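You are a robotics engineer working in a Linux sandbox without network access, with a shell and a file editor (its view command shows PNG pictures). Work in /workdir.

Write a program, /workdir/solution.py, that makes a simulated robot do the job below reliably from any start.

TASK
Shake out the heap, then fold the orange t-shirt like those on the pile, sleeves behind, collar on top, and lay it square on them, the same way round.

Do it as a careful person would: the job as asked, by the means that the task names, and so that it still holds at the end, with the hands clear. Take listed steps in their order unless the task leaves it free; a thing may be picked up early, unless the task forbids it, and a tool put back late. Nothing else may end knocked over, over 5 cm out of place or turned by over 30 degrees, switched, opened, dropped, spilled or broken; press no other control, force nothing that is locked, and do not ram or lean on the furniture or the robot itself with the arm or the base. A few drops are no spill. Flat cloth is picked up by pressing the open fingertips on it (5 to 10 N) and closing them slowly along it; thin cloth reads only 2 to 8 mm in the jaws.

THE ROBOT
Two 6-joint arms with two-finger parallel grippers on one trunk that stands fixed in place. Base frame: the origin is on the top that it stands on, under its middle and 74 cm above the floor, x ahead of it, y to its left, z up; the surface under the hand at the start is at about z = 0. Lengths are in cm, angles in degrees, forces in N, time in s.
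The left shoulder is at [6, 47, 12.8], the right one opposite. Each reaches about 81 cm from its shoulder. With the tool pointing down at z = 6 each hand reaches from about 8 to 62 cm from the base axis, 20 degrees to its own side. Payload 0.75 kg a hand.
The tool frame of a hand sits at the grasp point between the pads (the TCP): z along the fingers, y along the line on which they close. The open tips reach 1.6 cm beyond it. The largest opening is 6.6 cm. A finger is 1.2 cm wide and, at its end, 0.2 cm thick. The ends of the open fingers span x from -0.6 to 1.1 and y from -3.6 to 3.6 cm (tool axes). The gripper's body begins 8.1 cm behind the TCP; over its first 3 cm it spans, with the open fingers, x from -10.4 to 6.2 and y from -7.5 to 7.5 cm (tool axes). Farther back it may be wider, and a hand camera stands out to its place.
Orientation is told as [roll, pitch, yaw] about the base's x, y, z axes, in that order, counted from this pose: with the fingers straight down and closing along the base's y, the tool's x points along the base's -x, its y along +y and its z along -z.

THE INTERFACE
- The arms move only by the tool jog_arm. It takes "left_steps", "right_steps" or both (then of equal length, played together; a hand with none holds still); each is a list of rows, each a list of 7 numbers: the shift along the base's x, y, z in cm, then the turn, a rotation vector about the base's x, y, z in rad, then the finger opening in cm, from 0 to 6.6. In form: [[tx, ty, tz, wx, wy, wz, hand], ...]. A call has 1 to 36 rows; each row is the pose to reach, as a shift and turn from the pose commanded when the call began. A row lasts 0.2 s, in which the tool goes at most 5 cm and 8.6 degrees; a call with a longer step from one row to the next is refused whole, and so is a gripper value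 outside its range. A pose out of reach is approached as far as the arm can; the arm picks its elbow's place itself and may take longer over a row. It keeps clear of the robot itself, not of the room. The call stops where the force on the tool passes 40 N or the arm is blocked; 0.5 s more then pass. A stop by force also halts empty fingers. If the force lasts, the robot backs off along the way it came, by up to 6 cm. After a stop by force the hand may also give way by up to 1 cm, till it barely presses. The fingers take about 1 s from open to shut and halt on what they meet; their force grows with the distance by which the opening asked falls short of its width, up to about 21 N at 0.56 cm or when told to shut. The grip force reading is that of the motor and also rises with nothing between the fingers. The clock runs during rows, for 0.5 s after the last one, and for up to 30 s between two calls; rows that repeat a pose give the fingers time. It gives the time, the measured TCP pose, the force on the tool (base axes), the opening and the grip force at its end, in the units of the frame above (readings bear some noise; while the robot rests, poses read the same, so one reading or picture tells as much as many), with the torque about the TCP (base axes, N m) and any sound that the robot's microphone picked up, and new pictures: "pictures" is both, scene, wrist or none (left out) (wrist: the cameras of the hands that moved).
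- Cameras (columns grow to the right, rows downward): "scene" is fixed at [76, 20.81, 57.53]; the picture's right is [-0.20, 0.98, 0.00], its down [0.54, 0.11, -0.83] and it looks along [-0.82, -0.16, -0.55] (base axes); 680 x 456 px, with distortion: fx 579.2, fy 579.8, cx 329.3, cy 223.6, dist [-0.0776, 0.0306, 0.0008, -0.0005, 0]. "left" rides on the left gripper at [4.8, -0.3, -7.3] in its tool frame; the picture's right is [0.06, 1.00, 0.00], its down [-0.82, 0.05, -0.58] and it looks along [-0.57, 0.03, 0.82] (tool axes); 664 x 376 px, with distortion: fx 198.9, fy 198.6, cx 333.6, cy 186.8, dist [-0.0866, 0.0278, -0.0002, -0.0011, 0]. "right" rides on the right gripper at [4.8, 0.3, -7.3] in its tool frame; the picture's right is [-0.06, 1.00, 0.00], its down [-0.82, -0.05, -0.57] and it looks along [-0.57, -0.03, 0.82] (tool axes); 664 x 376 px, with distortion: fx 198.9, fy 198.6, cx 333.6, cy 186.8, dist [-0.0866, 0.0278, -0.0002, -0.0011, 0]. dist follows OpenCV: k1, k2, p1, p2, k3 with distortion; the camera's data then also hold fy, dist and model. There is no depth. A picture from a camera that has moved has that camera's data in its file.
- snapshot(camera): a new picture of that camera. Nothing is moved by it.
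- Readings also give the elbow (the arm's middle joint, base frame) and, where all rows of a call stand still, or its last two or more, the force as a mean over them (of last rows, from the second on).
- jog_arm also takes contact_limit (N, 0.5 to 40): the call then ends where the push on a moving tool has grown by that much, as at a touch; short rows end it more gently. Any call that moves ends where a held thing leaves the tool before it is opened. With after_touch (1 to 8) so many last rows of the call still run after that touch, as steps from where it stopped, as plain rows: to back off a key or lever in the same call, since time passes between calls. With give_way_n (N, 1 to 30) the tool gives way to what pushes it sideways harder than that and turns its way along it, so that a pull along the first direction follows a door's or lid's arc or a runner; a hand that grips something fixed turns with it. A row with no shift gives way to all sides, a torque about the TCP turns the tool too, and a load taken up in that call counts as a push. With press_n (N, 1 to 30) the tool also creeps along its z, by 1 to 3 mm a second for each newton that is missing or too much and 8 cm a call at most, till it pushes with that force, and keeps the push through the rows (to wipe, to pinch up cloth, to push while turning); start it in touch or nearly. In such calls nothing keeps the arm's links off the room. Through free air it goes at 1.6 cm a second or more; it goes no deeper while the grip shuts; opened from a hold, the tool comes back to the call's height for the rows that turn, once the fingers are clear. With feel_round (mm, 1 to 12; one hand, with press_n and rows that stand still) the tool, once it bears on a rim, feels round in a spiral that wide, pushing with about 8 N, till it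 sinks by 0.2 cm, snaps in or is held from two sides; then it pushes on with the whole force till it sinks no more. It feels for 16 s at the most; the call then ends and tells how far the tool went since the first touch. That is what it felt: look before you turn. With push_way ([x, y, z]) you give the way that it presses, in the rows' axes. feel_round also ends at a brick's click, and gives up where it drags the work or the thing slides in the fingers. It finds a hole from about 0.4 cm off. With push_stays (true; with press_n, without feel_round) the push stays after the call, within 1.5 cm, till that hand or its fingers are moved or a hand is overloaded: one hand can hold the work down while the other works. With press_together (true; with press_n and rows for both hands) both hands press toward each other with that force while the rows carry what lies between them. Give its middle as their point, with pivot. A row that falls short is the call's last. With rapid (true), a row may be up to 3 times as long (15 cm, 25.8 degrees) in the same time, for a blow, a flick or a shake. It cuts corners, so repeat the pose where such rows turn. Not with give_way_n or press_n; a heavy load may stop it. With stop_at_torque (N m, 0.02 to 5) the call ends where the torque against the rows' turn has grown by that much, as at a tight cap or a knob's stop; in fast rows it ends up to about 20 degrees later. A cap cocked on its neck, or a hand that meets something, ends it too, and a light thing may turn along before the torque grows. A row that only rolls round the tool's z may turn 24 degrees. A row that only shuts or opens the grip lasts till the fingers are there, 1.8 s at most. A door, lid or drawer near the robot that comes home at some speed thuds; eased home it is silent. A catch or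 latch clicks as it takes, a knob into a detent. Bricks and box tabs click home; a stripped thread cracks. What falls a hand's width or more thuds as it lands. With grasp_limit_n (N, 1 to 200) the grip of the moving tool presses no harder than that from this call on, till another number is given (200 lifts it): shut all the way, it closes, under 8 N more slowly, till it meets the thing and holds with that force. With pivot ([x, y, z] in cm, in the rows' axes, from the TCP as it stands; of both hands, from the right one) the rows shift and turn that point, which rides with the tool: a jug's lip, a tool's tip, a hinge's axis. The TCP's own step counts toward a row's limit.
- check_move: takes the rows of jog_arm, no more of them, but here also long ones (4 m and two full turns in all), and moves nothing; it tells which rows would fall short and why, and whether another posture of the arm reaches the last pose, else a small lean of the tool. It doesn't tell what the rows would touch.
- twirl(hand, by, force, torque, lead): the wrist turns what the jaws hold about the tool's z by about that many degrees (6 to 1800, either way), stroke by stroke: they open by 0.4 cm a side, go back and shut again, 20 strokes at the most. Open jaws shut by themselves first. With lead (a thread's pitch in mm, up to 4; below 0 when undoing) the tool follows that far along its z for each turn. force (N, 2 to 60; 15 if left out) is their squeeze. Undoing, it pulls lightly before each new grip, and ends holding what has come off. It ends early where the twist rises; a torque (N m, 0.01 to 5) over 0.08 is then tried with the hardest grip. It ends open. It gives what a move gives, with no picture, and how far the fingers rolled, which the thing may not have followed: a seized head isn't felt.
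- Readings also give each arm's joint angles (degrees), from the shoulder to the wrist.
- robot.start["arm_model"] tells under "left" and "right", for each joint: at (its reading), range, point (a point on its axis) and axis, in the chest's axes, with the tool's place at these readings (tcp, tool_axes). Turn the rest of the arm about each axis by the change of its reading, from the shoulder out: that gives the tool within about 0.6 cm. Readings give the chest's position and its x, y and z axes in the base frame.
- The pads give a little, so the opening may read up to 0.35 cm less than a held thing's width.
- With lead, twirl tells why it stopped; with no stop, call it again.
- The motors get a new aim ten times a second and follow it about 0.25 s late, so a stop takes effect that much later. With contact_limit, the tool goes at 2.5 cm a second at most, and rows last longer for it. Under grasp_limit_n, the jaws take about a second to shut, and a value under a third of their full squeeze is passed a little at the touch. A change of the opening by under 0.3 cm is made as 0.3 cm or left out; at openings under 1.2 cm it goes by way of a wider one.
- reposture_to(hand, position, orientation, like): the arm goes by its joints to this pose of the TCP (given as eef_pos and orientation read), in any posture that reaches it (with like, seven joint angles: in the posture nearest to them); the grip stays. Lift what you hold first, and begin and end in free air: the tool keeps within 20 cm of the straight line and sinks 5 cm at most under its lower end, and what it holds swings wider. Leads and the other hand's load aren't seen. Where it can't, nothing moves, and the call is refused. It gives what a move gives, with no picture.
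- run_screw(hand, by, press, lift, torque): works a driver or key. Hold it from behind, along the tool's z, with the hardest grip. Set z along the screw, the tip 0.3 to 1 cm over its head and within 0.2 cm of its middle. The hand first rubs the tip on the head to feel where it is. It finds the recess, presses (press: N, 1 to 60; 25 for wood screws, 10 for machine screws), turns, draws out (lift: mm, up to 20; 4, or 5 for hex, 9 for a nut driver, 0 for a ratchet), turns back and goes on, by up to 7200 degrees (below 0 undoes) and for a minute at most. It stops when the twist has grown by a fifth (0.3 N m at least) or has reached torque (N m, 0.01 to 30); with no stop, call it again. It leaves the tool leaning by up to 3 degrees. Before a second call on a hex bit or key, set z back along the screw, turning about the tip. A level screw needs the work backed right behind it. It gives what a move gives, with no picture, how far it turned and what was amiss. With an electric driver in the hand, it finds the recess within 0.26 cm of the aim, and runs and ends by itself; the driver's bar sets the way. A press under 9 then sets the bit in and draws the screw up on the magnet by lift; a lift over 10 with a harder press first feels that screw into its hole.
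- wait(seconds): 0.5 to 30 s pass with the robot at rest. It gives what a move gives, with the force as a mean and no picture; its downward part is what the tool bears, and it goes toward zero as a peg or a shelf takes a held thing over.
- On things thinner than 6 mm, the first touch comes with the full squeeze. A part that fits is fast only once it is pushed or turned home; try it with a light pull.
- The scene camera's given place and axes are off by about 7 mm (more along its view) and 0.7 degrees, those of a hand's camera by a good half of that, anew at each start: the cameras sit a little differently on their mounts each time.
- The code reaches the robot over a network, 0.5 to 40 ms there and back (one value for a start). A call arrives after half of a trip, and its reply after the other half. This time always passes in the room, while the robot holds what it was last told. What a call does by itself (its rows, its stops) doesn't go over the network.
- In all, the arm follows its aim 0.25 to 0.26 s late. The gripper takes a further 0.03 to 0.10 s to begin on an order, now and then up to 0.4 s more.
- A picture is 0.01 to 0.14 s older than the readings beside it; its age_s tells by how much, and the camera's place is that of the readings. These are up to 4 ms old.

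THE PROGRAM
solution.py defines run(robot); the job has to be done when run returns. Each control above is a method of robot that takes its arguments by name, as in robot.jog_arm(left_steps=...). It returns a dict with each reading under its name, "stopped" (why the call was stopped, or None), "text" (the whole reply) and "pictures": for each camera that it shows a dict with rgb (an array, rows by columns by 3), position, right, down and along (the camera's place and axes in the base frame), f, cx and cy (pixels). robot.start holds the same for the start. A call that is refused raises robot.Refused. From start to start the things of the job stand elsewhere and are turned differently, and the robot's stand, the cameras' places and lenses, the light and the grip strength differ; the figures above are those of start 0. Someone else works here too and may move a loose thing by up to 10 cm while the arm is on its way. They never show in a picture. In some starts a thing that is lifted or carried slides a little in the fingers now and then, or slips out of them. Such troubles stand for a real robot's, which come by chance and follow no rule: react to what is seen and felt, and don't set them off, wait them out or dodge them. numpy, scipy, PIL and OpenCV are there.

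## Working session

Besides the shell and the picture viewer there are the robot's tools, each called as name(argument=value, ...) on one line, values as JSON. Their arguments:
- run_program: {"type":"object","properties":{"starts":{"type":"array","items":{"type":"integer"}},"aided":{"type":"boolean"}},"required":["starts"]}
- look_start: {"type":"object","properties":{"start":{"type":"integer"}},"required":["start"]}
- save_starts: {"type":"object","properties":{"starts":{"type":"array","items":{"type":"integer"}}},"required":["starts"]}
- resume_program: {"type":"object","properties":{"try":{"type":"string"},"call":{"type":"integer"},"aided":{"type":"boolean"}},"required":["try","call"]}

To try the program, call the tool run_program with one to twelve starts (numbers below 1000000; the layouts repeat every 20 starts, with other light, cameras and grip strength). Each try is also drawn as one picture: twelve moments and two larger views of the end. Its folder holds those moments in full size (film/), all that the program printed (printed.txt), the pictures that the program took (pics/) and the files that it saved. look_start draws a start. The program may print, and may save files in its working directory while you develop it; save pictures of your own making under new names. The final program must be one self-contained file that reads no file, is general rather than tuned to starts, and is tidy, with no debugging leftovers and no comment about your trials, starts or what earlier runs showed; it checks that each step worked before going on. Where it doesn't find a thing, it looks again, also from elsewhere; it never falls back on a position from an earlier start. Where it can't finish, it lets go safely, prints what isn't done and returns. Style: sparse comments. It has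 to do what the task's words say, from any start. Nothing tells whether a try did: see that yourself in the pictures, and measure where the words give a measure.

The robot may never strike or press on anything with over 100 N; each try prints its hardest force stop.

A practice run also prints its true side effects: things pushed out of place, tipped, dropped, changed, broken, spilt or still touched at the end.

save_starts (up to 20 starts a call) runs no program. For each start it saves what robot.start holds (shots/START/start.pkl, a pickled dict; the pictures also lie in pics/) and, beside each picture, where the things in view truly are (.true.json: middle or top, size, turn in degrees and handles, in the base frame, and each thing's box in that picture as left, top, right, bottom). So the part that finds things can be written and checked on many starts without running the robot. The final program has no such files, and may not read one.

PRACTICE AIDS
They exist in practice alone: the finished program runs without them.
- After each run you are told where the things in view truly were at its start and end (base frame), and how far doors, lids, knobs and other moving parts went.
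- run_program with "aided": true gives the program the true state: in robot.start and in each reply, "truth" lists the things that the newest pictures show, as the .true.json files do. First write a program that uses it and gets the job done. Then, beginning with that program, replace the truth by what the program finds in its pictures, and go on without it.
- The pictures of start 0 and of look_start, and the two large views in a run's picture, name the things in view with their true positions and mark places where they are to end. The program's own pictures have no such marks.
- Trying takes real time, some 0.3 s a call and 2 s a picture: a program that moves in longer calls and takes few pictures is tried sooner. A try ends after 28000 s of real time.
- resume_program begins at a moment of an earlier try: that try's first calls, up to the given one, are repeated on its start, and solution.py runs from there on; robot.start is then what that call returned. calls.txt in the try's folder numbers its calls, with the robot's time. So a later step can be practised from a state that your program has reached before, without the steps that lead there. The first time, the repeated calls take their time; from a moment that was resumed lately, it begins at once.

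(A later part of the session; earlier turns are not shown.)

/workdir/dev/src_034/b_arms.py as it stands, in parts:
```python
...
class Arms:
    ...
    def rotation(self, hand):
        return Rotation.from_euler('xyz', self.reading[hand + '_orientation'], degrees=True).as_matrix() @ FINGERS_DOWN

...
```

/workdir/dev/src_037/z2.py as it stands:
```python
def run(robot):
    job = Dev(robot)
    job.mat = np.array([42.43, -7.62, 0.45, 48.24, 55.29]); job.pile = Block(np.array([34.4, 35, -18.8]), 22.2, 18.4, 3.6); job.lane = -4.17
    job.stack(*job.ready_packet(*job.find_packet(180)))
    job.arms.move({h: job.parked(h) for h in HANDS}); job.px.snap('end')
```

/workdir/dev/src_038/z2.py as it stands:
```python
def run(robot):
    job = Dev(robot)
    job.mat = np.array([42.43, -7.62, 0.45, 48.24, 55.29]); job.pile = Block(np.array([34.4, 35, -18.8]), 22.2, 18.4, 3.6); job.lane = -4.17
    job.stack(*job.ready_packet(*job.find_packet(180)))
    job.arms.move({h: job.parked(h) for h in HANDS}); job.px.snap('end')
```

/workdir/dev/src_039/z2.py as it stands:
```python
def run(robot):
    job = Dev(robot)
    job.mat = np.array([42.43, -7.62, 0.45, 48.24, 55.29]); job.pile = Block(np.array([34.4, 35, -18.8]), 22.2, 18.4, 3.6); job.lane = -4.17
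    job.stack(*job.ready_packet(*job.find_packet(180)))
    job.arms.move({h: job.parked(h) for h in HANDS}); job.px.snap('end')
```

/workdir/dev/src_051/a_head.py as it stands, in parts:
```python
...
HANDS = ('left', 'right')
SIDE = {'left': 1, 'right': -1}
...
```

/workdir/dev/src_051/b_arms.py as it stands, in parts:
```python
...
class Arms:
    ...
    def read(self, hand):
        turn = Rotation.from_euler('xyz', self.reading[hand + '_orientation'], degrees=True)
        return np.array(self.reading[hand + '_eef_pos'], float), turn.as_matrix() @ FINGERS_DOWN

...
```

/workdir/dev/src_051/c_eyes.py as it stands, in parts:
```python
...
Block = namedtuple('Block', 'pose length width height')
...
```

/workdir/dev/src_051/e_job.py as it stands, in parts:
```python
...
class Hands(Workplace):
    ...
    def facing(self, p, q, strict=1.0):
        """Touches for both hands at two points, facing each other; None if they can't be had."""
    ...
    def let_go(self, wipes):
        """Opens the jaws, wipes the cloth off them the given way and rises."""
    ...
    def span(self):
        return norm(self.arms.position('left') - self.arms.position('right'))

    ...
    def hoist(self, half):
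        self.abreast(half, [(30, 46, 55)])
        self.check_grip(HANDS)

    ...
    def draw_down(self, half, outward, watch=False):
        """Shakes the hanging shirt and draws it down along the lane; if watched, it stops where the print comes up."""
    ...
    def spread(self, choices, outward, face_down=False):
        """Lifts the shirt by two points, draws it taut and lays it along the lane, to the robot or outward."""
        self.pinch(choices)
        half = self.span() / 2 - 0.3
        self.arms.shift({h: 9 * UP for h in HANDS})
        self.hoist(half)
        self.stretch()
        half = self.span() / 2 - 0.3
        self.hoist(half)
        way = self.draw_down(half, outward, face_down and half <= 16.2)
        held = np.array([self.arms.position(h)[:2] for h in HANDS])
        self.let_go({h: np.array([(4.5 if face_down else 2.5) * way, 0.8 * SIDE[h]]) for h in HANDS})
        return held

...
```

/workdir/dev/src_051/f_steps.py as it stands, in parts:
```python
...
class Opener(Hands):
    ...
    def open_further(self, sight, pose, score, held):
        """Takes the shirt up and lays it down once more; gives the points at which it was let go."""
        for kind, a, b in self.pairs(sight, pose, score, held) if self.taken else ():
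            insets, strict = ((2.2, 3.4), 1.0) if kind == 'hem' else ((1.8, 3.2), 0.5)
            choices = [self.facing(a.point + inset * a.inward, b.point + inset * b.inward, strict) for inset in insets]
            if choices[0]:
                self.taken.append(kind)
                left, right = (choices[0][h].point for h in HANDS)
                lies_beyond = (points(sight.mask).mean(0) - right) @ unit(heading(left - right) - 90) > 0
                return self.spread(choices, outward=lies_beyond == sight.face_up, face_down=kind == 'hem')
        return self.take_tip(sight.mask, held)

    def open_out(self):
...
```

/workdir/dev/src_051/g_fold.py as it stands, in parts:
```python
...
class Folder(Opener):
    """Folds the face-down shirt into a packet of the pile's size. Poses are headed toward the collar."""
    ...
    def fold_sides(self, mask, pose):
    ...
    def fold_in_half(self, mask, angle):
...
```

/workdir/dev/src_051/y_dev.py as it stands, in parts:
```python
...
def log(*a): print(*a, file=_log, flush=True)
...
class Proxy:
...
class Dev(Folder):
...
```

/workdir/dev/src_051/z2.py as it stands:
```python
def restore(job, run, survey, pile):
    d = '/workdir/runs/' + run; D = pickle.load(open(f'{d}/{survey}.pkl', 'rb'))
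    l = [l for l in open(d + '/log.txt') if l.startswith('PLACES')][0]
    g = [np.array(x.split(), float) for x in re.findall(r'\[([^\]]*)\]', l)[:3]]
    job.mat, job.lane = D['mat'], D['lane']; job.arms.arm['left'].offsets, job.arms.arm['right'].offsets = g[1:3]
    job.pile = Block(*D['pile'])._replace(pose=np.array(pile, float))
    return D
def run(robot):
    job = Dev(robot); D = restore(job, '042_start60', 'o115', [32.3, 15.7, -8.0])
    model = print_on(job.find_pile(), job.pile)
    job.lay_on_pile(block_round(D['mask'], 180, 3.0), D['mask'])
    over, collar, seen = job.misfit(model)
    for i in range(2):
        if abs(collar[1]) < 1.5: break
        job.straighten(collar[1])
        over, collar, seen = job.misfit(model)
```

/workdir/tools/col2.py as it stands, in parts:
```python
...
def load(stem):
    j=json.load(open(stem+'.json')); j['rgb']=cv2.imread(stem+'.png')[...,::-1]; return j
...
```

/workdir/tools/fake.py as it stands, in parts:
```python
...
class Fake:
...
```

```bash
cd /workdir && cat src/c_eyes.py src/d_shape.py; cat tools/kin.py | head -60
```

```text
# ---------------------------------------------------------------- cameras

TABLE_COLOUR = np.array([181, 162, 111])


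def square(n):
    return np.ones((n, n), np.uint8)


def grow(mask, kernel):
    return cv2.dilate(mask.astype(np.uint8), kernel) > 0


def shrink(mask, kernel):
    return cv2.erode(mask.astype(np.uint8), kernel) > 0


def large_parts(mask, least):
    _, labels, stats, _ = cv2.connectedComponentsWithStats(mask.astype(np.uint8))
    return (stats[:, cv2.CC_STAT_AREA] > least)[labels] & mask


def balanced(colour):
    """The picture scaled so that the table round the mat has the same colour for every camera and light."""
    hue, sat, val = cv2.split(cv2.cvtColor(colour, cv2.COLOR_RGB2HSV))
    mat = large_parts((hue > 190) & (hue < 240) & (sat > 0.15) & (val > 55), 1500)
    table = grow(mat, square(25)) & shrink((hue > 28) & (hue < 80) & (sat > 0.12) & (sat < 0.68) & (val > 70), square(3))
    return colour * np.float32(TABLE_COLOUR / np.median(colour[table], 0)) if table.sum() > 200 else colour


class View:
    """A picture with its colour classes and a camera pose that can be corrected."""

    def __init__(self, picture, arm=None, tool_pose=None):
        self.arm, self.tool_pose = arm, tool_pose
        self.rgb = np.ascontiguousarray(picture['rgb'])
        axes = np.array([picture['right'], picture['down'], picture['along']], float).T
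        self.told = np.array(picture['position'], float), Rotation.from_matrix(axes).as_matrix()
        self.correct(np.zeros(6))
        self.K = np.array([[picture['f'], 0, picture['cx']], [0, picture.get('fy', picture['f']), picture['cy']], [0, 0, 1.0]])
        self.dist = np.array(picture.get('dist', [0] * 5), float)
        colour = balanced(cv2.GaussianBlur(self.rgb.astype(np.float32), (0, 0), 0.7))
        hue, sat, val = cv2.split(cv2.cvtColor(colour, cv2.COLOR_RGB2HSV))
        dark = (val < 40) | ((val < 75) & (sat < 0.35))
        blue = (hue > 196) & (hue < 232) & (sat > 0.22) & ~dark
        table = (hue > 34) & (hue < 62) & (sat > 0.22) & (sat < 0.62) & (val > 70)
        self.orange = (hue > 10) & (hue < 32) & (sat > 0.54) & ~dark
        self.white = (sat < 0.3) & (val > 130) & ((hue < 100) | (sat < 0.12))
        grey = dark | (((val < 56) | ((sat < 0.66) & (val < 72)) | ((sat < 0.4) & (val < 125))) & ~blue & ~table)
        self.clear = ~grow(large_parts(grow(shrink(grey, square(3)), square(3)), 1500), square(13))
        blueness = (colour[..., 2] + 2) / (colour[..., 0] + colour[..., 2] + 4)
        self.rim = self.mat_rim(large_parts(blue, 400), table, self.orange | dark, blueness)

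    def expected(self):
        """The camera's pose by the readings and by what is known of its arm's offsets."""
        if not self.arm:
            return self.told
        p, R = self.arm.as_true(*self.tool_pose)
        turn = R @ self.tool_pose[1].T
        return p + turn @ (self.told[0] - self.tool_pose[0]), turn @ self.told[1]

    def correct(self, error, pose=None):
        p, R = pose or self.expected()
        self.p, self.R = p + error[3:], Rotation.from_rotvec(error[:3]).as_matrix() @ R

    def mat_rim(self, mat, table, other, tone):
        """Rays, in the camera's axes, to the border between the mat and the table."""
        near = grow(mat, square(11))
        if (near & table).sum() < 50:
            return np.zeros((0, 3))
        level = (np.median(tone[mat]) + np.median(tone[near & table])) / 2
        inner = (tone > level) & near
        edge = inner & ~shrink(inner, square(3)) & ~grow(other, square(7))
        edge &= grow(shrink(mat, square(3)), square(7)) & grow(shrink(table, square(3)), square(7))
        v, u = np.nonzero(edge)
        if len(u) < 20:
            return np.zeros((0, 3))
        pick = np.linspace(0, len(u) - 1, min(len(u), 300)).astype(int)
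        u, v = u[pick], v[pick]
        slope = np.stack([g[v, u] for g in np.gradient(tone)[::-1]], 1)
        offset = slope * ((level - tone[v, u]) / (norm(slope) ** 2 + 1e-6))[:, None]
        pixels = np.c_[u, v] + np.clip(offset, -1.5, 1.5)
        xy = cv2.undistortPointsIter(pixels.reshape(-1, 1, 2), self.K, self.dist, None, None, (3, 30, 1e-6))
        rays = np.c_[xy.reshape(-1, 2), np.ones(len(u))]
        return rays / norm(rays)[:, None]

    def project(self, points):
        q = (points - self.p) @ self.R
        depth = np.maximum(q[..., 2], 1e-3)
        x, y = q[..., 0] / depth, q[..., 1] / depth
        r2 = np.minimum(x * x + y * y, 25)
        k1, k2, p1, p2, k3 = self.dist
        radial = 1 + r2 * (k1 + r2 * (k2 + r2 * k3))
        u = self.K[0, 0] * (x * radial + 2 * p1 * x * y + p2 * (r2 + 2 * x * x)) + self.K[0, 2]
        v = self.K[1, 1] * (y * radial + p1 * (r2 + 2 * y * y) + 2 * p2 * x * y) + self.K[1, 2]
        return np.clip(u, -1e4, 1e4).astype(np.float32), np.clip(v, -1e4, 1e4).astype(np.float32)


def rim_error(view, mat):
    """Angle from each rim ray to the nearest side of the mat (x, y, heading, length, width)."""
    corners = np.c_[rectangle(mat, *mat[3:]), np.zeros(4)] - view.p
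    normals = np.cross(np.roll(corners, -1, 0), corners)
    return (view.rim @ view.R.T @ (normals / norm(normals)[:, None]).T).min(1)


def calibrate(views, mat=None, doubt=0.8):
    """Corrects the cameras' poses by the mat's rim; a mat that isn't given is found as well."""
    known = mat is not None
    if not known:
        rim = []
        for view in views:
            rays = view.rim @ view.R.T
            rays = rays[rays[:, 2] < -0.4]
            rim.append((view.p - rays * (view.p[2] / rays[:, 2:]))[:, :2])
        rim = np.concatenate(rim)
        if len(rim) < 200:
            raise Trouble('the mat is not in view')
        low, high = np.percentile(rim, [4, 96], 0)
        mat = np.r_[(low + high) / 2, 0, high - low]
    doubts = [np.repeat([np.radians(doubt if view.arm else 0.5), 0.5], 3) for view in views]
    prior = np.r_[np.full(5, 1e10 if known else 1e-2), np.concatenate(doubts) ** -2.0]
    poses = {view: view.expected() for view in views}
    first = np.r_[mat, np.zeros(6 * len(views))]
    x = first.copy()

    def error(view, y):
        view.correct(y[5:], poses[view])
        return rim_error(view, y[:5])

    for scale in [0.06] * 4 + [0.02] * 4 + [0.006] * 3 + [0.002] * 3:
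        H, g = np.diag(prior), prior * (x - first)
        for i, view in enumerate(views):
            k = np.r_[0:5, 5 + 6 * i:11 + 6 * i]
            r = error(view, x[k])
            J = np.array([error(view, x[k] + d) - r for d in np.eye(11) * 1e-5]).T * 1e5
            weight = 0.2 / min(scale, 0.006) ** 2 / (1 + (r / scale) ** 2) ** 2
            H[np.ix_(k, k)] += J.T @ (J * weight[:, None])
            g[k] += J.T @ (weight * r)
        x -= np.linalg.solve(H, g)
    for view, found in zip(views, x[5:].reshape(-1, 6)):
        view.correct(found)
    return x[:5]


def fit_offsets(arm, views):
    """Gives an arm the joint offsets that best explain the corrected poses of its camera."""
    def misfit(offsets):
        arm.offsets = offsets
        poses = [(view, *view.expected()) for view in views if view.arm is arm]
        errors = [np.r_[(p - view.p) / 0.3, np.degrees(turn_between(R, view.R)) / 0.4] for view, p, R in poses]
        return np.concatenate(errors + [offsets / [1.2, 0.7, 0.7, 5, 3, 3]])

    arm.offsets = least_squares(misfit, arm.offsets + 0.1).x


# ---------------------------------------------------------------- the table from above

CELL = 0.2
GX, GY = np.meshgrid(np.arange(72, -2, -CELL), np.arange(62, -44, -CELL), indexing='ij')
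Block = namedtuple('Block', 'pose length width height')


def to_xy(cells):
    return np.array([GX[0, 0], GY[0, 0]]) - np.asarray(cells, float)[..., ::-1] * CELL


def to_cells(xy):
    return ((np.array([GX[0, 0], GY[0, 0]]) - xy) / CELL)[..., ::-1]


def disc(radius):
    n = 2 * round(radius / CELL) + 1
    return cv2.getStructuringElement(cv2.MORPH_ELLIPSE, (n, n))


def filled(polygon):
    mask = np.zeros(GX.shape, np.uint8)
    cv2.fillPoly(mask, [np.round(to_cells(polygon) * 8).astype(np.int32)], 1, shift=3)
    return mask > 0


def area(mask):
    return mask.sum() * CELL ** 2


def points(mask):
    return np.c_[GX[mask], GY[mask]]


def outline(mask, gap=0.5):
    """Counter-clockwise points round the largest part of a mask."""
    contour = max(cv2.findContours(mask.astype(np.uint8), cv2.RETR_EXTERNAL, cv2.CHAIN_APPROX_NONE)[0], key=len)
    xy = to_xy(contour[:, 0])
    return resample(np.mean([np.roll(xy, k, 0) for k in range(-2, 3)], 0), gap)


def parts(mask):
    """The larger parts of a mask with their holes filled, largest first."""
    contours = cv2.findContours(mask.astype(np.uint8), cv2.RETR_EXTERNAL, cv2.CHAIN_APPROX_NONE)[0]
    found = [filled(to_xy(c[:, 0])) for c in contours if cv2.contourArea(c) * CELL ** 2 > 50]
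    return sorted(found, key=area, reverse=True)


def warp(view, z):
    layers = np.dstack([view.orange, view.white, view.clear]).astype(np.float32)
    return cv2.remap(layers, *view.project(np.dstack([GX, GY, np.full_like(GX, z)])), cv2.INTER_LINEAR)


def hidden_by(view, pile, z):
    foot = rectangle(pile.pose, pile.length + 2.5, pile.width + 3)
    top = view.p[:2] + (foot - view.p[:2]) * (view.p[2] - z) / (view.p[2] - pile.height)
    return filled(cv2.convexHull(np.r_[foot, top].astype(np.float32))[:, 0])


def from_above(views, z, pile=None):
    """The orange things on the plane z and the white print, from the steepest views."""
    total, shares = np.zeros(GX.shape), np.zeros(GX.shape + (2,))
    for view in views:
        layers = warp(view, z)
        seen = layers[..., 2] > 0.99
        if pile:
            seen &= ~hidden_by(view, pile, z)
        height = view.p[2] - z
        steep = height ** 2 / (height ** 2 + (GX - view.p[0]) ** 2 + (GY - view.p[1]) ** 2)
        inside = cv2.distanceTransform(seen.astype(np.uint8), cv2.DIST_L2, 3)
        weight = np.minimum(inside / 10, 1) * steep ** 6 / height ** 2
        total += weight
        shares += layers[..., :2] * weight[..., None]
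    orange, white = np.moveaxis(shares, 2, 0) / np.maximum(total, 1e-15)
    cloth = grow(shrink(orange > 0.5, disc(0.3)), disc(0.3))
    cloth |= (orange + white > 0.5) & shrink(grow(cloth, disc(4)), disc(4))
    cloth = shrink(grow(cloth, disc(0.3)), disc(0.3))
    return parts(cloth), white > 0.4


def block_round(mask, angle, height):
    """The least rectangle round a mask, headed as near to the given angle as can be."""
    centre, sides, found = cv2.minAreaRect(outline(mask).astype(np.float32))
    turned = angle + wrap(found - angle, 90)
    length, width = sides if abs(wrap(turned - found, 180)) < 45 else sides[::-1]
    return Block(np.r_[centre, wrap(turned)], length, width, height)


def fill_of(mask, block):
    return area(mask) / (block.length * block.width)


def pile_in(views, height, angle=None):
    """The pile, if in view: the orange rectangle with a print on it, headed about angle, else away from the print."""
    things, white = from_above(views, height)
    found = []
    for thing in things:
        for core in parts(shrink(thing, disc(4))):
            top = thing & grow(core, disc(5.5))
            mark = white & shrink(top, disc(0.6))
            if area(mark) > 8 and area(top) < 680:
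                away = heading(points(top).mean(0) - points(mark).mean(0))
                block = block_round(top, away if angle is None else angle, height)
                found.append((fill_of(top, block), block))
    fill, pile = max(found, key=lambda f: f[0], default=(0, None))
    return pile if fill > 0.78 else None


def print_height(views, pile):
    """The height at which two views see the pile's print at the same place."""
    top = filled(rectangle(pile.pose, pile.length - 3, pile.width - 5))
    marks = [(warp(view, pile.height)[..., 1] > 0.4) & top for view in views]
    if min(map(area, marks)) < 8:
        return pile.height
    spots = [points(mark).mean(0) for mark in marks]
    slopes = [(view.p[:2] - spot) / (view.p[2] - pile.height) for view, spot in zip(views, spots)]
    d = slopes[0] - slopes[1]
    return pile.height + np.clip((spots[1] - spots[0]) @ d / (d @ d), -3, 3)


def print_on(views, block):
    """The points of the print on top of a block, in its axes."""
    top = filled(rectangle(block.pose, block.length - 3, block.width - 3))
    return within(block.pose, points(from_above(views, block.height)[1] & top))


def collar_offset(mark, model, length):
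    """How far a shirt's collar lies from that of a model shirt, as told by the shift and turn of their prints."""
    tree, centred = cKDTree(model - model.mean(0)), mark - mark.mean(0)
    turn = min(np.arange(-30, 31, 1.5), key=lambda a: tree.query(within(np.array([0, 0, a]), centred))[0].mean())
    return mark.mean(0) - model.mean(0) + (length / 2 - model[:, 0].mean()) * (unit(turn) - [1, 0])

# ---------------------------------------------------------------- the shirt's shape

# Neck, collar, shoulder, cuff (two corners), armpit and hem, as (toward the collar, across).
HALF_PATTERN = np.array([[21, 0], [21.8, 4.7], [16.3, 12.5], [10.5, 23], [3.8, 18.3], [4.8, 14.8], [-21.8, 14.8]])
# What must be covered before folding: the sleeves' ends and the hem's corners may be turned in.
HALF_CORE = np.array([[19, 0], [20, 4.7], [15.2, 11.5], [11, 14.5], [4, 13], [-16, 13], [-19.5, 9]])
PATTERN, CORE = (np.r_[half, half[:0:-1] * [1, -1]] for half in (HALF_PATTERN, HALF_CORE))


def match_pattern(mask):
    """The pose in which the flat shirt's outline best fits round the mask, and how well (1: wholly)."""
    coarse = cv2.resize(mask.astype(np.float32), None, fx=0.25, fy=0.25, interpolation=cv2.INTER_AREA)
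    cell, r = 4 * CELL, 40
    best = (-np.inf, None)
    for angle in range(0, 360, 4):
        shape = np.zeros((2 * r + 1, 2 * r + 1), np.uint8)
        corners = r - place(np.array([0, 0, angle]), PATTERN)[:, ::-1] / cell
        cv2.fillPoly(shape, [np.round(corners * 8).astype(np.int32)], 255, cv2.LINE_AA, 3)
        shape = shape.astype(np.float32) / 255
        soft = cv2.GaussianBlur(shape, (0, 0), 1.5)
        edges = -cv2.Laplacian(soft, cv2.CV_32F)
        kernel = edges / (edges * shape).sum() + np.minimum(2 * soft, 1) * cell ** 2 / 500
        scores = cv2.filter2D(coarse, -1, kernel, borderType=cv2.BORDER_CONSTANT) - area(mask) / 500
        _, score, _, where = cv2.minMaxLoc(scores)
        if score > best[0]:
            best = score, np.r_[to_xy(np.array(where) * 4 + 1.5), angle]
    score, pose = best
    model = resample(PATTERN, 0.25)
    normals = (np.roll(model, -1, 0) - np.roll(model, 1, 0))[:, ::-1] * [1, -1]
    normals /= norm(normals)[:, None]
    tree, seen = cKDTree(model), outline(mask, 1.0)
    for _ in range(6):
        q = within(pose, seen)
        distance, i = tree.query(q)
        n, weight = normals[i], 1 / (1 + (distance / 1.5) ** 2) ** 2
        J = np.c_[n, q[:, 0] * n[:, 1] - q[:, 1] * n[:, 0]]
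        e = np.linalg.solve(J.T @ (J * weight[:, None]) + np.diag([0.5, 0.5, 50]), J.T @ (weight * ((q - model[i]) * n).sum(1)))
        pose = np.r_[place(pose, e[:2]), wrap(pose[2] + np.degrees(e[2]))]
    return pose, score


Tip = namedtuple('Tip', 'point inward angle')


def tips(mask):
    """The corners of a mask's outline, and plain points of its edges between them."""
    o = outline(mask)
    before, after = np.roll(o, 8, 0) - o, np.roll(o, -8, 0) - o
    angle = (heading(before.T) - heading(after.T)) % 360
    found, free = [], angle < 200
    for i in np.argsort(angle):
        if free[i]:
            found.append(Tip(o[i], unit(heading(after[i]) + angle[i] / 2), angle[i]))
            free[(i + np.arange(-9, 10)) % len(o)] = False
    return found


def flaws(mask, pose):
    """The area that the flat shirt would cover and doesn't (the collar's counts more), and the area beyond it."""
    bare = within(pose, points(filled(place(pose, CORE)) & ~mask))
    missing = np.where((bare[:, 0] > 10) & (np.abs(bare[:, 1]) < 8), 4, 1).sum() * CELL ** 2
    return missing, area(mask & ~grow(filled(place(pose, PATTERN)), disc(2.5)))


def sleeve(mask, pose, side):
    """Where the cloth that stands out beside the chest lies along the shirt, cell by cell."""
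    along, across = within(pose, points(mask)).T
    return along[(side * across > 15.3) & (along > 0)]


def hems(mask, pose, score):
    """The corners of straight edges as long as the hem that have square sides or lie where the pattern's hem does."""
    found, rim = [tip for tip in tips(mask) if tip.angle < 130], outline(mask)
    corners = place(pose, HALF_PATTERN[-1] * [[1, 1], [1, -1]])
    for a, b in permutations(found, 2):
        length, middle = norm(b.point - a.point), (a.point + b.point) / 2
        along, across = within(np.r_[middle, heading(b.point - a.point) + 90], rim).T
        edge, sides = (np.abs(across) < length / 2 - 4) & (along < 12), (along > 4) & (along < 17)
        if 24 < length < 32.5 and edge.any() and sides.any() and along.min() > -2.5 and np.abs(along[edge]).max() < 3.2:
            squared = length > 25 and np.abs(np.abs(across[sides]) - length / 2 - 0.7).max() < 2.7
            if score < 0.45 or within(pose, middle)[0] < -13:
                if squared or (score > 0.45 and norm(corners - [a.point, b.point]).max() < 5.5):
                    yield a, b


def extent(mask, pose, axis, where):
    """The least and the greatest reach of a mask along one axis of a pose, at a place on the other axis."""
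    q = within(pose, points(mask))
    line = q[np.abs(q[:, 1 - axis] - where) < 0.8, axis]
    if not len(line):
        raise Trouble('the shirt does not lie as it should')
    return np.percentile(line, [0.5, 99.5])


exec(open('/workdir/tools/fake.py').read())
import traceback
class K(Folder):
    def let_go(s,w):
        super().let_go(w); who=sys._getframe(1).f_code.co_name
        if len(sys.argv)>1 and len(w)==2: print('   ',who,*[(s.arms.position(h).round(),np.round(s.arms.reading[h+'_orientation'])) for h in w])
    def survey(s,z=.6):
        s.look_over_mat(); m=s.script.pop(0) if len(s.script)>1 else s.script[0]; return Sight(m,False)
    def misfit(s,m): s.n=getattr(s,"n",0)+1; return 0,np.array([0,[0,5,-5,2][s.n%4]]),s.pile
    def print_shows(s): return rng.random()<.5
    def find_pile(s): s.look({'left': at(s.pile.pose[:2]-[7,0],37)})
    def slide_packet(s,packet,goal):
        d=goal[:2]-packet.pose[:2]; turn=np.clip(wrap(goal[2]-packet.pose[2]),-90,90) if norm(d)<9 else 0
        s.script=[filled(rectangle(np.r_[goal[:2],packet.pose[2]+turn],22.5,19))]; return super().slide_packet(packet,goal)
print_on=lambda v,p: None
rng=np.random.default_rng(0); V=globals().get('V',{}); V.update(globals().get('VARIANTS',[{}])[-1])
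for mat,pile in (((32,-7.5),(25.5,26.5,12)),((42,2.5),(32.6,45.7,11)),((42,-7.5),(31.8,26.6,22)),((42,-7.5),(35.4,35,-20)),((42,2.5),(31.5,34.9,22))):
  for ang in (0,180):
    j=K(Proxy(Fake())); j.mat=np.r_[mat,0,48,55]; j.pile=Block(np.array(pile,float),22.2,18.3,3.6); BAD.clear()
    for a in j.arms.arm.values(): a.offsets=rng.normal(size=6)*[1.5,.6,.6,5,2,2]
    j.make_room()
    pose=np.array([35.5,j.lane,ang]); flat=filled(place(pose,PATTERN)); strip=filled(rectangle(pose,43.5,19))
    try:
        j.script=[flat]; sight=j.survey()
        j.shake_out('left',[j.stance('left',(30,0),0)]); j.shake_out('right',[j.stance('right',(30,0),0)])
        j.open_further(sight,pose,.7,None); j.taken=['tip']; j.open_further(sight,pose,.7,None); assert j.taken[-1]=='hem'
        for w in (21,14,9):
            for o in (0,1): j.spread([j.facing(np.array([20,j.lane+w]),np.array([20,j.lane-w]))],o,w==14)
        t0=j.arms.reading['t']
        a,b=within(pose,np.dstack([GX,GY])).transpose(2,0,1)
        j.script=[flat&~((a<0)&(b>9.5)),flat&~((a<0)&(abs(b)>9.5)),flat&~((a<0)&(abs(b)>9.5))&(b<9.5),strip,filled(rectangle(np.r_[place(pose,[10.5,0]),ang],22.5,19))]
        j.stack(*j.ready_packet(*j.fold_in_half(j.fold_sides(flat,pose),ang))); t1=j.arms.reading['t']; j.take_off_pile(); j.arms.move({"left":[Way(opening=0)]}); j.put_down(); j.put_pile_back()
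        print(mat,pile,ang,'t',round(t1-t0),BAD[:3])
    except Exception: print(mat,pile,ang,traceback.format_exc()[-700:])
```

```bash
cd /workdir && cat > /tmp/t1.py <<'E'
exec(open('/workdir/tools/fake.py').read())
j=Folder(Proxy(Fake()))
for mat in ((32,-7.5),(42,2.5)):
  j.mat=np.r_[mat,0,48,55]
  for lane in (mat[1]-3.5,min(0,mat[1]+3.5)):
    for x in (13,16,20,42,52,55,58):
        out=[]
        for half in (4.5,5,5.5,6,6.6,7.5):
            p=j.facing(np.array([x,lane+half]),np.array([x,lane-half]))
            out.append('%s'%(None if not p else [int(round(np.degrees(np.arccos(-p[h].rotation[2,2])))) for h in HANDS]))
        print(mat,lane,x,*out)
E
tools/build.sh z1; python3 /tmp/t1.py; cat tools/rel.py; cat src/z2.py
```

```text
(32, -7.5) -11.0 13 [48, 42] [48, 36] [48, 36] [48, 36] [42, 30] [42, 24]
(32, -7.5) -11.0 16 [48, 42] [42, 36] [42, 36] [42, 30] [30, 30] [36, 24]
(32, -7.5) -11.0 20 [42, 42] [36, 36] [36, 36] [30, 30] [30, 30] [24, 24]
(32, -7.5) -11.0 42 [42, 42] [36, 36] [36, 36] [30, 30] [30, 30] [24, 24]
(32, -7.5) -11.0 52 [48, 42] [48, 36] [48, 36] [48, 30] [48, 30] [48, 24]
(32, -7.5) -11.0 55 [48, 42] [48, 36] [48, 36] [48, 30] [48, 30] [48, 24]
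(32, -7.5) -11.0 58 None None None [48, 30] [48, 30] [48, 24]
(32, -7.5) -4.0 13 [42, 42] [42, 36] [42, 36] [42, 36] [36, 30] [36, 30]
(32, -7.5) -4.0 16 [42, 42] [36, 36] [36, 36] [36, 30] [30, 30] [30, 24]
(32, -7.5) -4.0 20 [42, 42] [36, 36] [36, 36] [30, 30] [30, 30] [24, 24]
(32, -7.5) -4.0 42 [42, 42] [36, 36] [36, 36] [30, 30] [30, 30] [24, 24]
(32, -7.5) -4.0 52 [42, 42] [36, 36] [36, 36] [30, 30] [30, 30] [30, 24]
(32, -7.5) -4.0 55 [48, 42] [48, 36] [48, 36] [42, 30] [42, 30] [42, 24]
(32, -7.5) -4.0 58 [48, 42] [48, 36] [48, 36] [48, 36] [48, 36] [48, 30]
(42, 2.5) -1.0 13 [42, 42] [42, 42] [36, 36] [36, 36] [30, 36] [30, 36]
(42, 2.5) -1.0 16 [42, 42] [36, 36] [36, 36] [30, 30] [30, 30] [24, 24]
(42, 2.5) -1.0 20 [42, 42] [36, 36] [36, 36] [30, 30] [30, 30] [24, 24]
(42, 2.5) -1.0 42 [42, 42] [36, 36] [36, 36] [30, 30] [30, 30] [24, 24]
(42, 2.5) -1.0 52 [42, 42] [36, 36] [36, 36] [30, 30] [30, 30] [24, 24]
(42, 2.5) -1.0 55 [42, 42] [36, 36] [36, 36] [36, 30] [36, 30] [30, 24]
(42, 2.5) -1.0 58 [48, 48] [48, 48] [42, 48] [48, 42] [48, 42] [48, 42]
(42, 2.5) 0 13 [42, 42] [42, 42] [36, 36] [36, 36] [30, 30] [36, 36]
(42, 2.5) 0 16 [42, 42] [36, 36] [36, 36] [30, 30] [30, 30] [24, 24]
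(42, 2.5) 0 20 [42, 42] [36, 36] [36, 36] [30, 30] [30, 30] [24, 24]
(42, 2.5) 0 42 [42, 42] [36, 36] [36, 36] [30, 30] [30, 30] [24, 24]
(42, 2.5) 0 52 [42, 42] [36, 36] [36, 36] [30, 30] [30, 30] [24, 24]
(42, 2.5) 0 55 [42, 42] [36, 36] [36, 36] [30, 30] [30, 30] [30, 30]
(42, 2.5) 0 58 [42, 42] [48, 48] [48, 48] [48, 48] [48, 48] [42, 42]
exec(open('/workdir/tools/data.py').read())
ims=[];n=[];C=0
for r in sys.argv[1:]:
    d=glob.glob('runs/%s_*'%r)[0]; row=[]
    print(r,open(d+'/log.txt').readline().strip())
    for f in sorted(glob.glob(d+'/s*_[ab].png')): row.append(cv2.imread(f))
    for f in sorted(glob.glob(d+'/o*.png')):
        im=cv2.imread(f); D=pickle.load(open(f[:-3]+'pkl','rb')); y0=int(to_cells(np.array([0,D['lane']]))[0])
        for p in D['truth']['own_corners'][:2]: cv2.circle(im,tuple(int(v) for v in np.round(to_cells(np.array(p[:2])))),1,(0,0,0),-1)
        row.append(cv2.resize(im[50:250,y0-112:y0+112],None,fx=2.28,fy=2.28,interpolation=cv2.INTER_CUBIC)); print('   ',D['truth']['own_corners'][:2],D['truth']['top_z'],D['truth']['lies_open'])
    if os.environ.get('S'): row=row[2:]
    ims+=row; n+=[r]*len(row); C=len(row)
mont(ims,int(os.environ.get('C',C)),'v/a.png',float(os.environ.get('Z',.75)),n)
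def restore(job, run, survey, pile=None):
    d = '/workdir/runs/' + run; D = pickle.load(open(f'{d}/{survey}.pkl', 'rb'))
    l = [l for l in open(d + '/log.txt') if l.startswith('PLACES')][0]
    g = [np.array(x.split(), float) for x in re.findall(r'\[([^\]]*)\]', l)[:3]]
    job.mat, job.lane = D['mat'], D['lane']; job.arms.arm['left'].offsets, job.arms.arm['right'].offsets = g[1:3]
    job.pile = Block(*D['pile'])
    return D
def variant():
    L = open('/tmp/v.txt').read().strip().split('\n'); open('/tmp/v.txt', 'w').write('\n'.join(L[1:] or L)); log('VARIANT', L[0]); return eval(L[0])
def run(robot):
    V = variant(); job = Dev(robot); D = restore(job, *V['src'])
    half = job.span() / 2
    P = Rotation.from_euler('y', -V.get('pitch', 0), degrees=True).as_matrix()
    job.arms.move({h: [Way((x, job.lane + half * SIDE[h], z), P @ tool(-86 * SIDE[h], 16)) for x, z in [(49.5, 4.5 + V.get('up', 0))] + V['stops']] for h in HANDS})
    job.px.snap('a')
    if 'ways' in V:
        job.arms.move({h: [Way(job.arms.position(h) + [dx, dy * SIDE[h], dz], opening=o, rows=n) for dx, dy, dz, o, n in V['ways']] for h in HANDS})
    else: job.let_go({h: np.array([V['wipe'], 0.8 * SIDE[h]]) for h in HANDS})
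    job.px.snap('b')
    mask = job.survey().mask; pose = match_pattern(mask)[0]
    for i in range(V.get('folds', 0)):
        f = list(job.next_fold(mask, pose)); f[1] = V.get('along', f[1])
        job.fold_edge(mask, pose, *f); mask = job.survey(1.0).mask
```

```bash
cd /workdir && cat tools/sides.py; python3 tools/sides.py 051 "63 64 66 68" 0.8 2>&1 | tail -5 || true; ls runs | tail -30
```

```text
# usage: sides.py RUN starts scale : flat, after hem folds, strip, packet
exec(open('/workdir/tools/data.py').read())
ims=[];n=[]
for k in sys.argv[2].split(','):
    d='runs/%s_start%s'%(sys.argv[1],k); seqs=[]; on=False
    for l in open(d+'/log.txt'):
        if l.startswith('SURVEY'):
            last=l.split()[1]
            if on: seqs[-1].append(last)
        if l.startswith('FOLD'):
            if not on: seqs.append([last]); on=True; 
            nf=len(seqs[-1]); seqs[-1]=seqs[-1]; NF=nf
            if len(seqs[-1])>0: globals().setdefault('N',{})[(k,len(seqs))]=nf
        if l.startswith(('LAID','TROUBLE')): on=False
    for i,s in enumerate(seqs):
        nf=N[(k,i+1)]
        for f in [s[0],s[2],s[nf],s[nf+1] if len(s)>nf+1 else None]:
            if not f: ims.append(np.zeros((10,10,3),np.uint8)); n.append(''); continue
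            im=cv2.imread(f'{d}/{f}.png'); D=pickle.load(open(f'{d}/{f}.pkl','rb')); y0=int(to_cells(np.array([0,D['lane']]))[0]); c=lambda p: tuple(int(v) for v in np.round(to_cells(np.array(p[:2],float))))
            for m in D['marks']: cv2.line(im,c(m[1]-2*m[2]),c(m[1]+2*m[2]),(255,255,255) if m[0]=='left' else (255,255,0),1)
            if D['truth']:
                for p in D['truth']['own_corners'][:2]: cv2.circle(im,c(p),2,(0,0,0),-1)
            ims.append(im[50:315,y0-112:y0+112]); n.append('%s %s z%s'%(k,f,D['truth'] and D['truth']['top_z']))
mont(ims,int(os.environ.get('C',8)),'v/a.png',float(sys.argv[3]),n)
Traceback (most recent call last):
  File "/workdir/tools/sides.py", line 6, in <module>
    for l in open(d+'/log.txt'):
             ~~~~^^^^^^^^^^^^^^
FileNotFoundError: [Errno 2] No such file or directory: 'runs/051_start63 64 66 68/log.txt'
042_start60
042_start61
042_start62
042_start69
043_start60
044_start60
045_start60
046_start60
047_start60
048_start60
049_start60
050_start60
051_start63
051_start64
051_start65
051_start66
051_start67
051_start68
051_start70
051_start71
051_start72
051_start76
051_start77
051_start78
052_start70
053_start70
054_start70
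055_start70
056_start70
057_start70
```

```bash
cd /workdir && python3 tools/sides.py 051 63,64,66,68,70,71 1.0 2>&1 | tail -5
```

```text
(no output)
```

View /workdir/v/a.png

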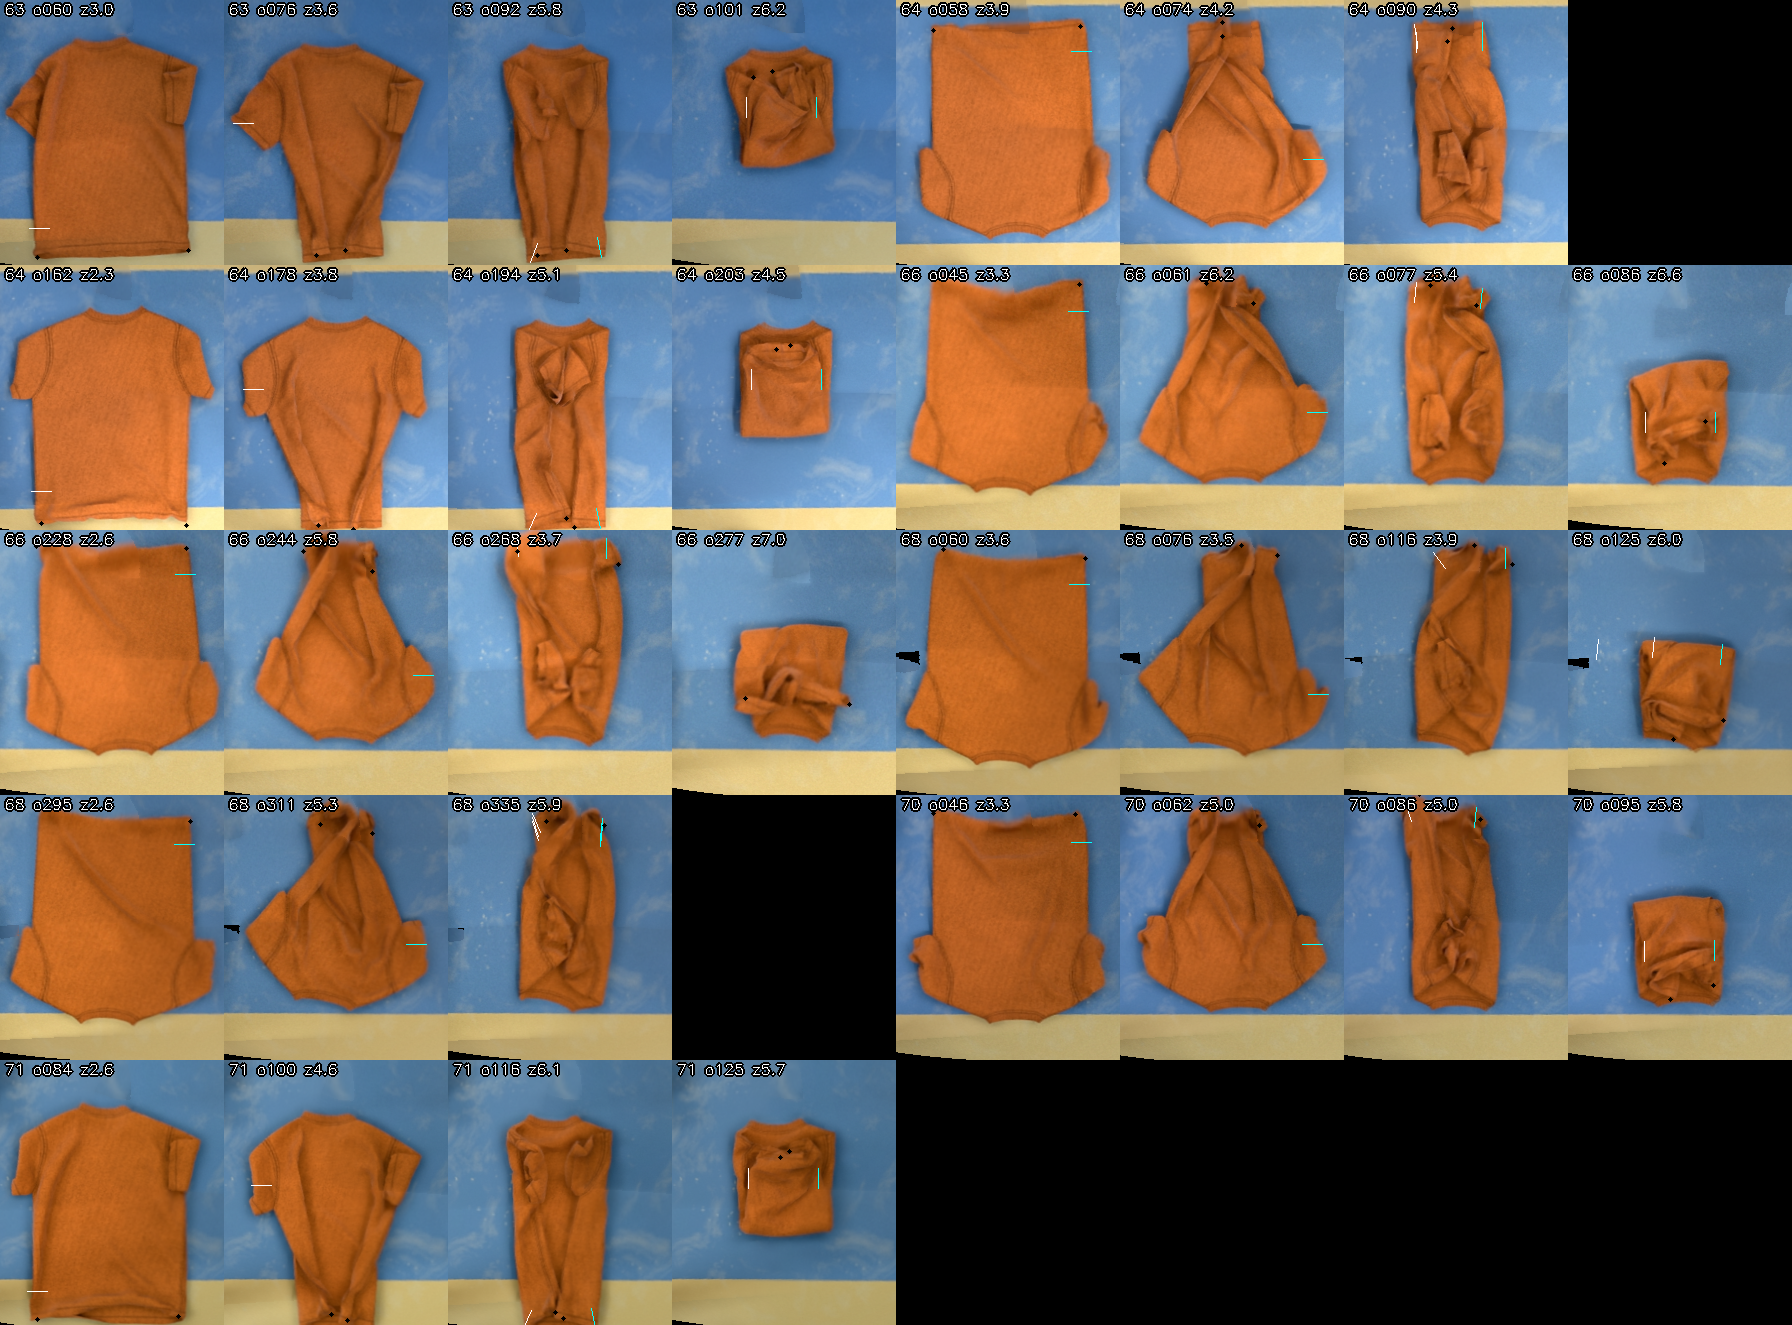

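```bash
cd /workdir && cat /tmp/v.txt; grep -n "SURVEY\|STEP\|WATCH\|^#4[0-6]\|^#3[5-9]" runs/051_start70/log.txt | head -30 | cut -c1-220
python3 - <<'E'
import re
p='src/f_steps.py'; s=open(p).read()
s=s.replace("return self.spread(choices, outward=lies_beyond == sight.face_up, face_down=kind == 'hem')","return self.spread(choices, outward=lies_beyond if kind == 'hem' else lies_beyond == sight.face_up, face_down=kind == 'hem')")
open(p,'w').write(s)
p='src/e_job.py'; s=open(p).read()
s=s.replace("way = self.draw_down(half, outward, face_down and half <= 16.2)","way = self.draw_down(half, outward)")
open(p,'w').write(s)
E
cat > src/z4.py <<'E'
def restore(job, run, survey, pile=None):
    d = '/workdir/runs/' + run; D = pickle.load(open(f'{d}/{survey}.pkl', 'rb'))
    l = [l for l in open(d + '/log.txt') if l.startswith('PLACES')][0]
    g = [np.array(x.split(), float) for x in re.findall(r'\[([^\]]*)\]', l)[:3]]
    job.mat, job.lane = D['mat'], D['lane']; job.arms.arm['left'].offsets, job.arms.arm['right'].offsets = g[1:3]
    job.pile = Block(*D['pile'])
    return D
def run(robot):
    job = Dev(robot); D = restore(job, '051_start70', 'o046')
    half = job.span() / 2
    job.hoist(half); way = job.draw_down(half, False)
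    job.let_go({h: np.array([4.5 * way, 0.8 * SIDE[h]]) for h in HANDS})
    job.taken = ['sleeves', 'hem']
    globals()['GIVE_UP'] = job.arms.reading['t'] + 130
    mask, pose = job.open_out()
    job.fold_in_half(job.fold_sides(mask, pose), pose[2])
E
tools/build.sh z4
```

```text
dict(src=('051_start70','o032'),stops=[(54.5,2.4)],wipe=4.5,folds=2,along=-19)10:SURVEY o008 area 246 up 0 score 0.18 [ 15.4 -10.2  72. ] flaws 1135 0 (0.19, 10.2)
21:STEP 1 tip
24:SURVEY o019 area 421 up 1 score 0.23 [  28.7    3.2 -160. ] flaws 1087 0 (0.31, 5.8)
36:STEP 2 far
39:SURVEY o032 area 939 up 0 score 0.41 [  26.3   -3.3 -179.9] flaws 781 4 (0.66, 3.4)
42:#35 [pinch] t=97.5 r=891 n=9 l [46.1 10.2  1.8] [  2   2 -91] F[-2  1  9] w0.46 | r [ 45.6 -16.5   1.7] [ 0  2 94] F[3 1 7] w0.78
43:#36 [pinch] t=98.9 r=909 n=2 l [46.  10.6  2.8] [  0   3 -91] F[-2  2 -3] w0.42 | r [ 45.3 -16.8   3. ] [ 1  3 94] F[ 0  0 -4] w0.49
44:#37 [spread] t=99.8 r=921 n=2 l [46.1 10.6 11.2] [  0   4 -90] F[ 1  0 -3] w0.42 | r [ 45.6 -16.5  11.9] [ 1  3 94] F[ 0  1 -3] w0.49
45:#38 [hoist] t=102.1 r=948 n=9 l [31.3  8.9 46.2] [  1 -52 -85] F[ 0 -1 -2] w0.42 | r [ 31.  -16.7  46.1] [ -3 -53  88] F[ 0  1 -4] w0.47
46:#39 [stretch] t=104.3 r=963 n=8 l [31.2  9.8 46.9] [  2 -53 -85] F[ 4 -4  5] w0.42
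47:#40 [hoist] t=105.1 r=971 n=1 l [30.1  9.5 45.5] [  2 -53 -86] F[ 6 -5  6] w0.42 | r [ 30.2 -16.9  45.8] [ -4 -54  90] F[6 3 6] w0.47
48:#41 [shake] t=107.4 r=994 n=8 l [29.5 10.2 45.7] [  3 -53 -88] F[-4  4 -6] w0.42 | r [ 29.9 -16.9  46. ] [ -5 -54  91] F[-4 -2 -6] w0.47
49:#42 [draw_down] t=112.3 r=1045 n=22 l [37.4  9.2 14.9] [  1 -23 -88] F[-4  4 -1] w0.42 | r [ 37.  -17.2  14.6] [ -1 -24  90] F[-4 -3 -1] w0.49
50:WATCH False
51:#43 [draw_down] t=114.4 r=1067 n=6 l [54.5  9.1  2.4] [  1 -14 -87] F[-11   8   1] w0.42 | r [ 54.3 -16.6   1.9] [ -2 -14  90] F[-9 -4  2] w0.49
52:#44 [let_go] t=117.0 r=1087 n=10 l [59.7  9.7 12.5] [ 16 -21 -88] F[12 -8  1] w2.98 | r [ 59.3 -17.4  12. ] [ -6 -19  89] F[14  5  1] w3.02
53:STEP 3 hem
54:#45 [look] t=119.9 r=1093 n=12 l [41.2  9.9 24.6] [ 3 -6  0] F[ 0  0 -2] w6.59 | r [ 46.2 -17.4  23.9] [-3 -1  4] F[ 1  0 -4] w6.59
55:#46 [look] t=121.8 r=1098 n=7 l [25.  10.3 33. ] [ 1 -3  1] F[ 0 -2 -1] w6.59 | r [ 18.2 -17.6  32.2] [-1 -4  2] F[3 5 3] w6.59
56:SURVEY o046 area 1270 up 0 score 0.66 [ 36.7  -4.1 179.6] flaws 8 0 (0.88, 3.3)
66:SURVEY o054 area 1083 up 0 [37.9 -3.6 -0.5] [41.3 37.8] fill 0.69 (0.75, 5.0)
76:SURVEY o062 area 952 up 0 [37.8 -0.6 26.7] [41.9 34. ] fill 0.67 (0.66, 5.0)
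86:SURVEY o070 area 802 up 0 [40.3  1.1 -0.9] [42.  27.4] fill 0.70 (0.57, 5.1)
96:SURVEY o078 area 666 up 0 [40.3 -3.1  5.1] [43.2 18.6] fill 0.83 (0.47, 5.3)
106:SURVEY o086 area 647 up 0 [40.4 -3.   3.6] [42.9 17.7] fill 0.85 (0.47, 5.0)
116:SURVEY o095 area 356 up 0 [30.9 -3.6  1.2] [21.5 18. ] fill 0.92 (0.25, 5.8)
123:SURVEY o101 area 346 up 0 [ 31.1 -11.5   3.1] [21.8 17.8] fill 0.89 (0.24, 5.3)
```

resume_program(try="051_start70", call=42, aided=true)

```text
start 70: the program ran to its end; ended at 265 s after 60 calls; force stops 0; side effects: none; picture: runs/058_start70/film.png
truly, at the start (base frame, cm): orange t-shirt middle [29.2, -4.2, 3.2], its own corners (two of the hem, then the upper outer ends) [[28.3, -7.5, 0.1], [27.0, -1.7, 0.2], [27.1, 7.8, 0.1], [34.4, -8.8, 0.1]], the middle of its top edge [28.2, -2.5, 5.5], 19% lying open; trailer nozzle middle [35.0, -38.8, 1.7], turned -90.0 degrees; trailer lid middle [40.8, -38.8, 1.3], turned -90.0 degrees; nozzle cap middle [30.2, -38.8, 1.0], turned -90.0 degrees; slip trailer bottle middle [48.5, -38.8, 4.2], turned -90.0 degrees; folded orange t-shirt middle [34.6, 35.4, 3.1], turned -83.0 degrees; folded orange t-shirt middle [34.8, 35.0, 1.0], turned -86.0 degrees; purple towel middle [40.4, -55.8, 2.4], its own corners [[32.3, -57.5, 0.7], [42.9, -48.2, 0.8], [54.0, -58.1, 0.7], [34.3, -66.0, 1.0]], 30% lying open; teal tray middle [42.0, -56.5, 2.0], turned 0.0 degrees
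truly, at the end (base frame, cm): orange t-shirt middle [31.8, -5.2, 1.7], its own corners (two of the hem, then the upper outer ends) [[23.1, -5.4, 0.8], [26.4, -11.3, 1.9], [32.6, -6.8, 1.4], [31.6, -8.5, 2.2]], the middle of its top edge [18.6, -3.8, 0.2], 28% lying open; slip trailer bottle middle [48.5, -38.8, 4.2], turned -90.0 degrees; trailer lid middle [40.8, -38.8, 1.3], turned -90.0 degrees; trailer nozzle middle [35.0, -38.8, 1.7], turned -90.0 degrees; folded orange t-shirt middle [34.6, 35.4, 3.1], turned -83.0 degrees; folded orange t-shirt middle [34.8, 35.0, 1.0], turned -86.0 degrees; nozzle cap middle [30.2, -38.8, 1.0], turned -90.0 degrees; shirt basket middle [61.6, 37.3, 3.0], turned -87.0 degrees; purple towel middle [40.4, -55.8, 2.4], its own corners [[32.3, -57.5, 0.7], [42.9, -48.2, 0.8], [54.0, -58.1, 0.7], [34.3, -66.0, 1.0]], 30% lying open; teal tray middle [42.0, -56.5, 2.0], turned 0.0 degrees
```

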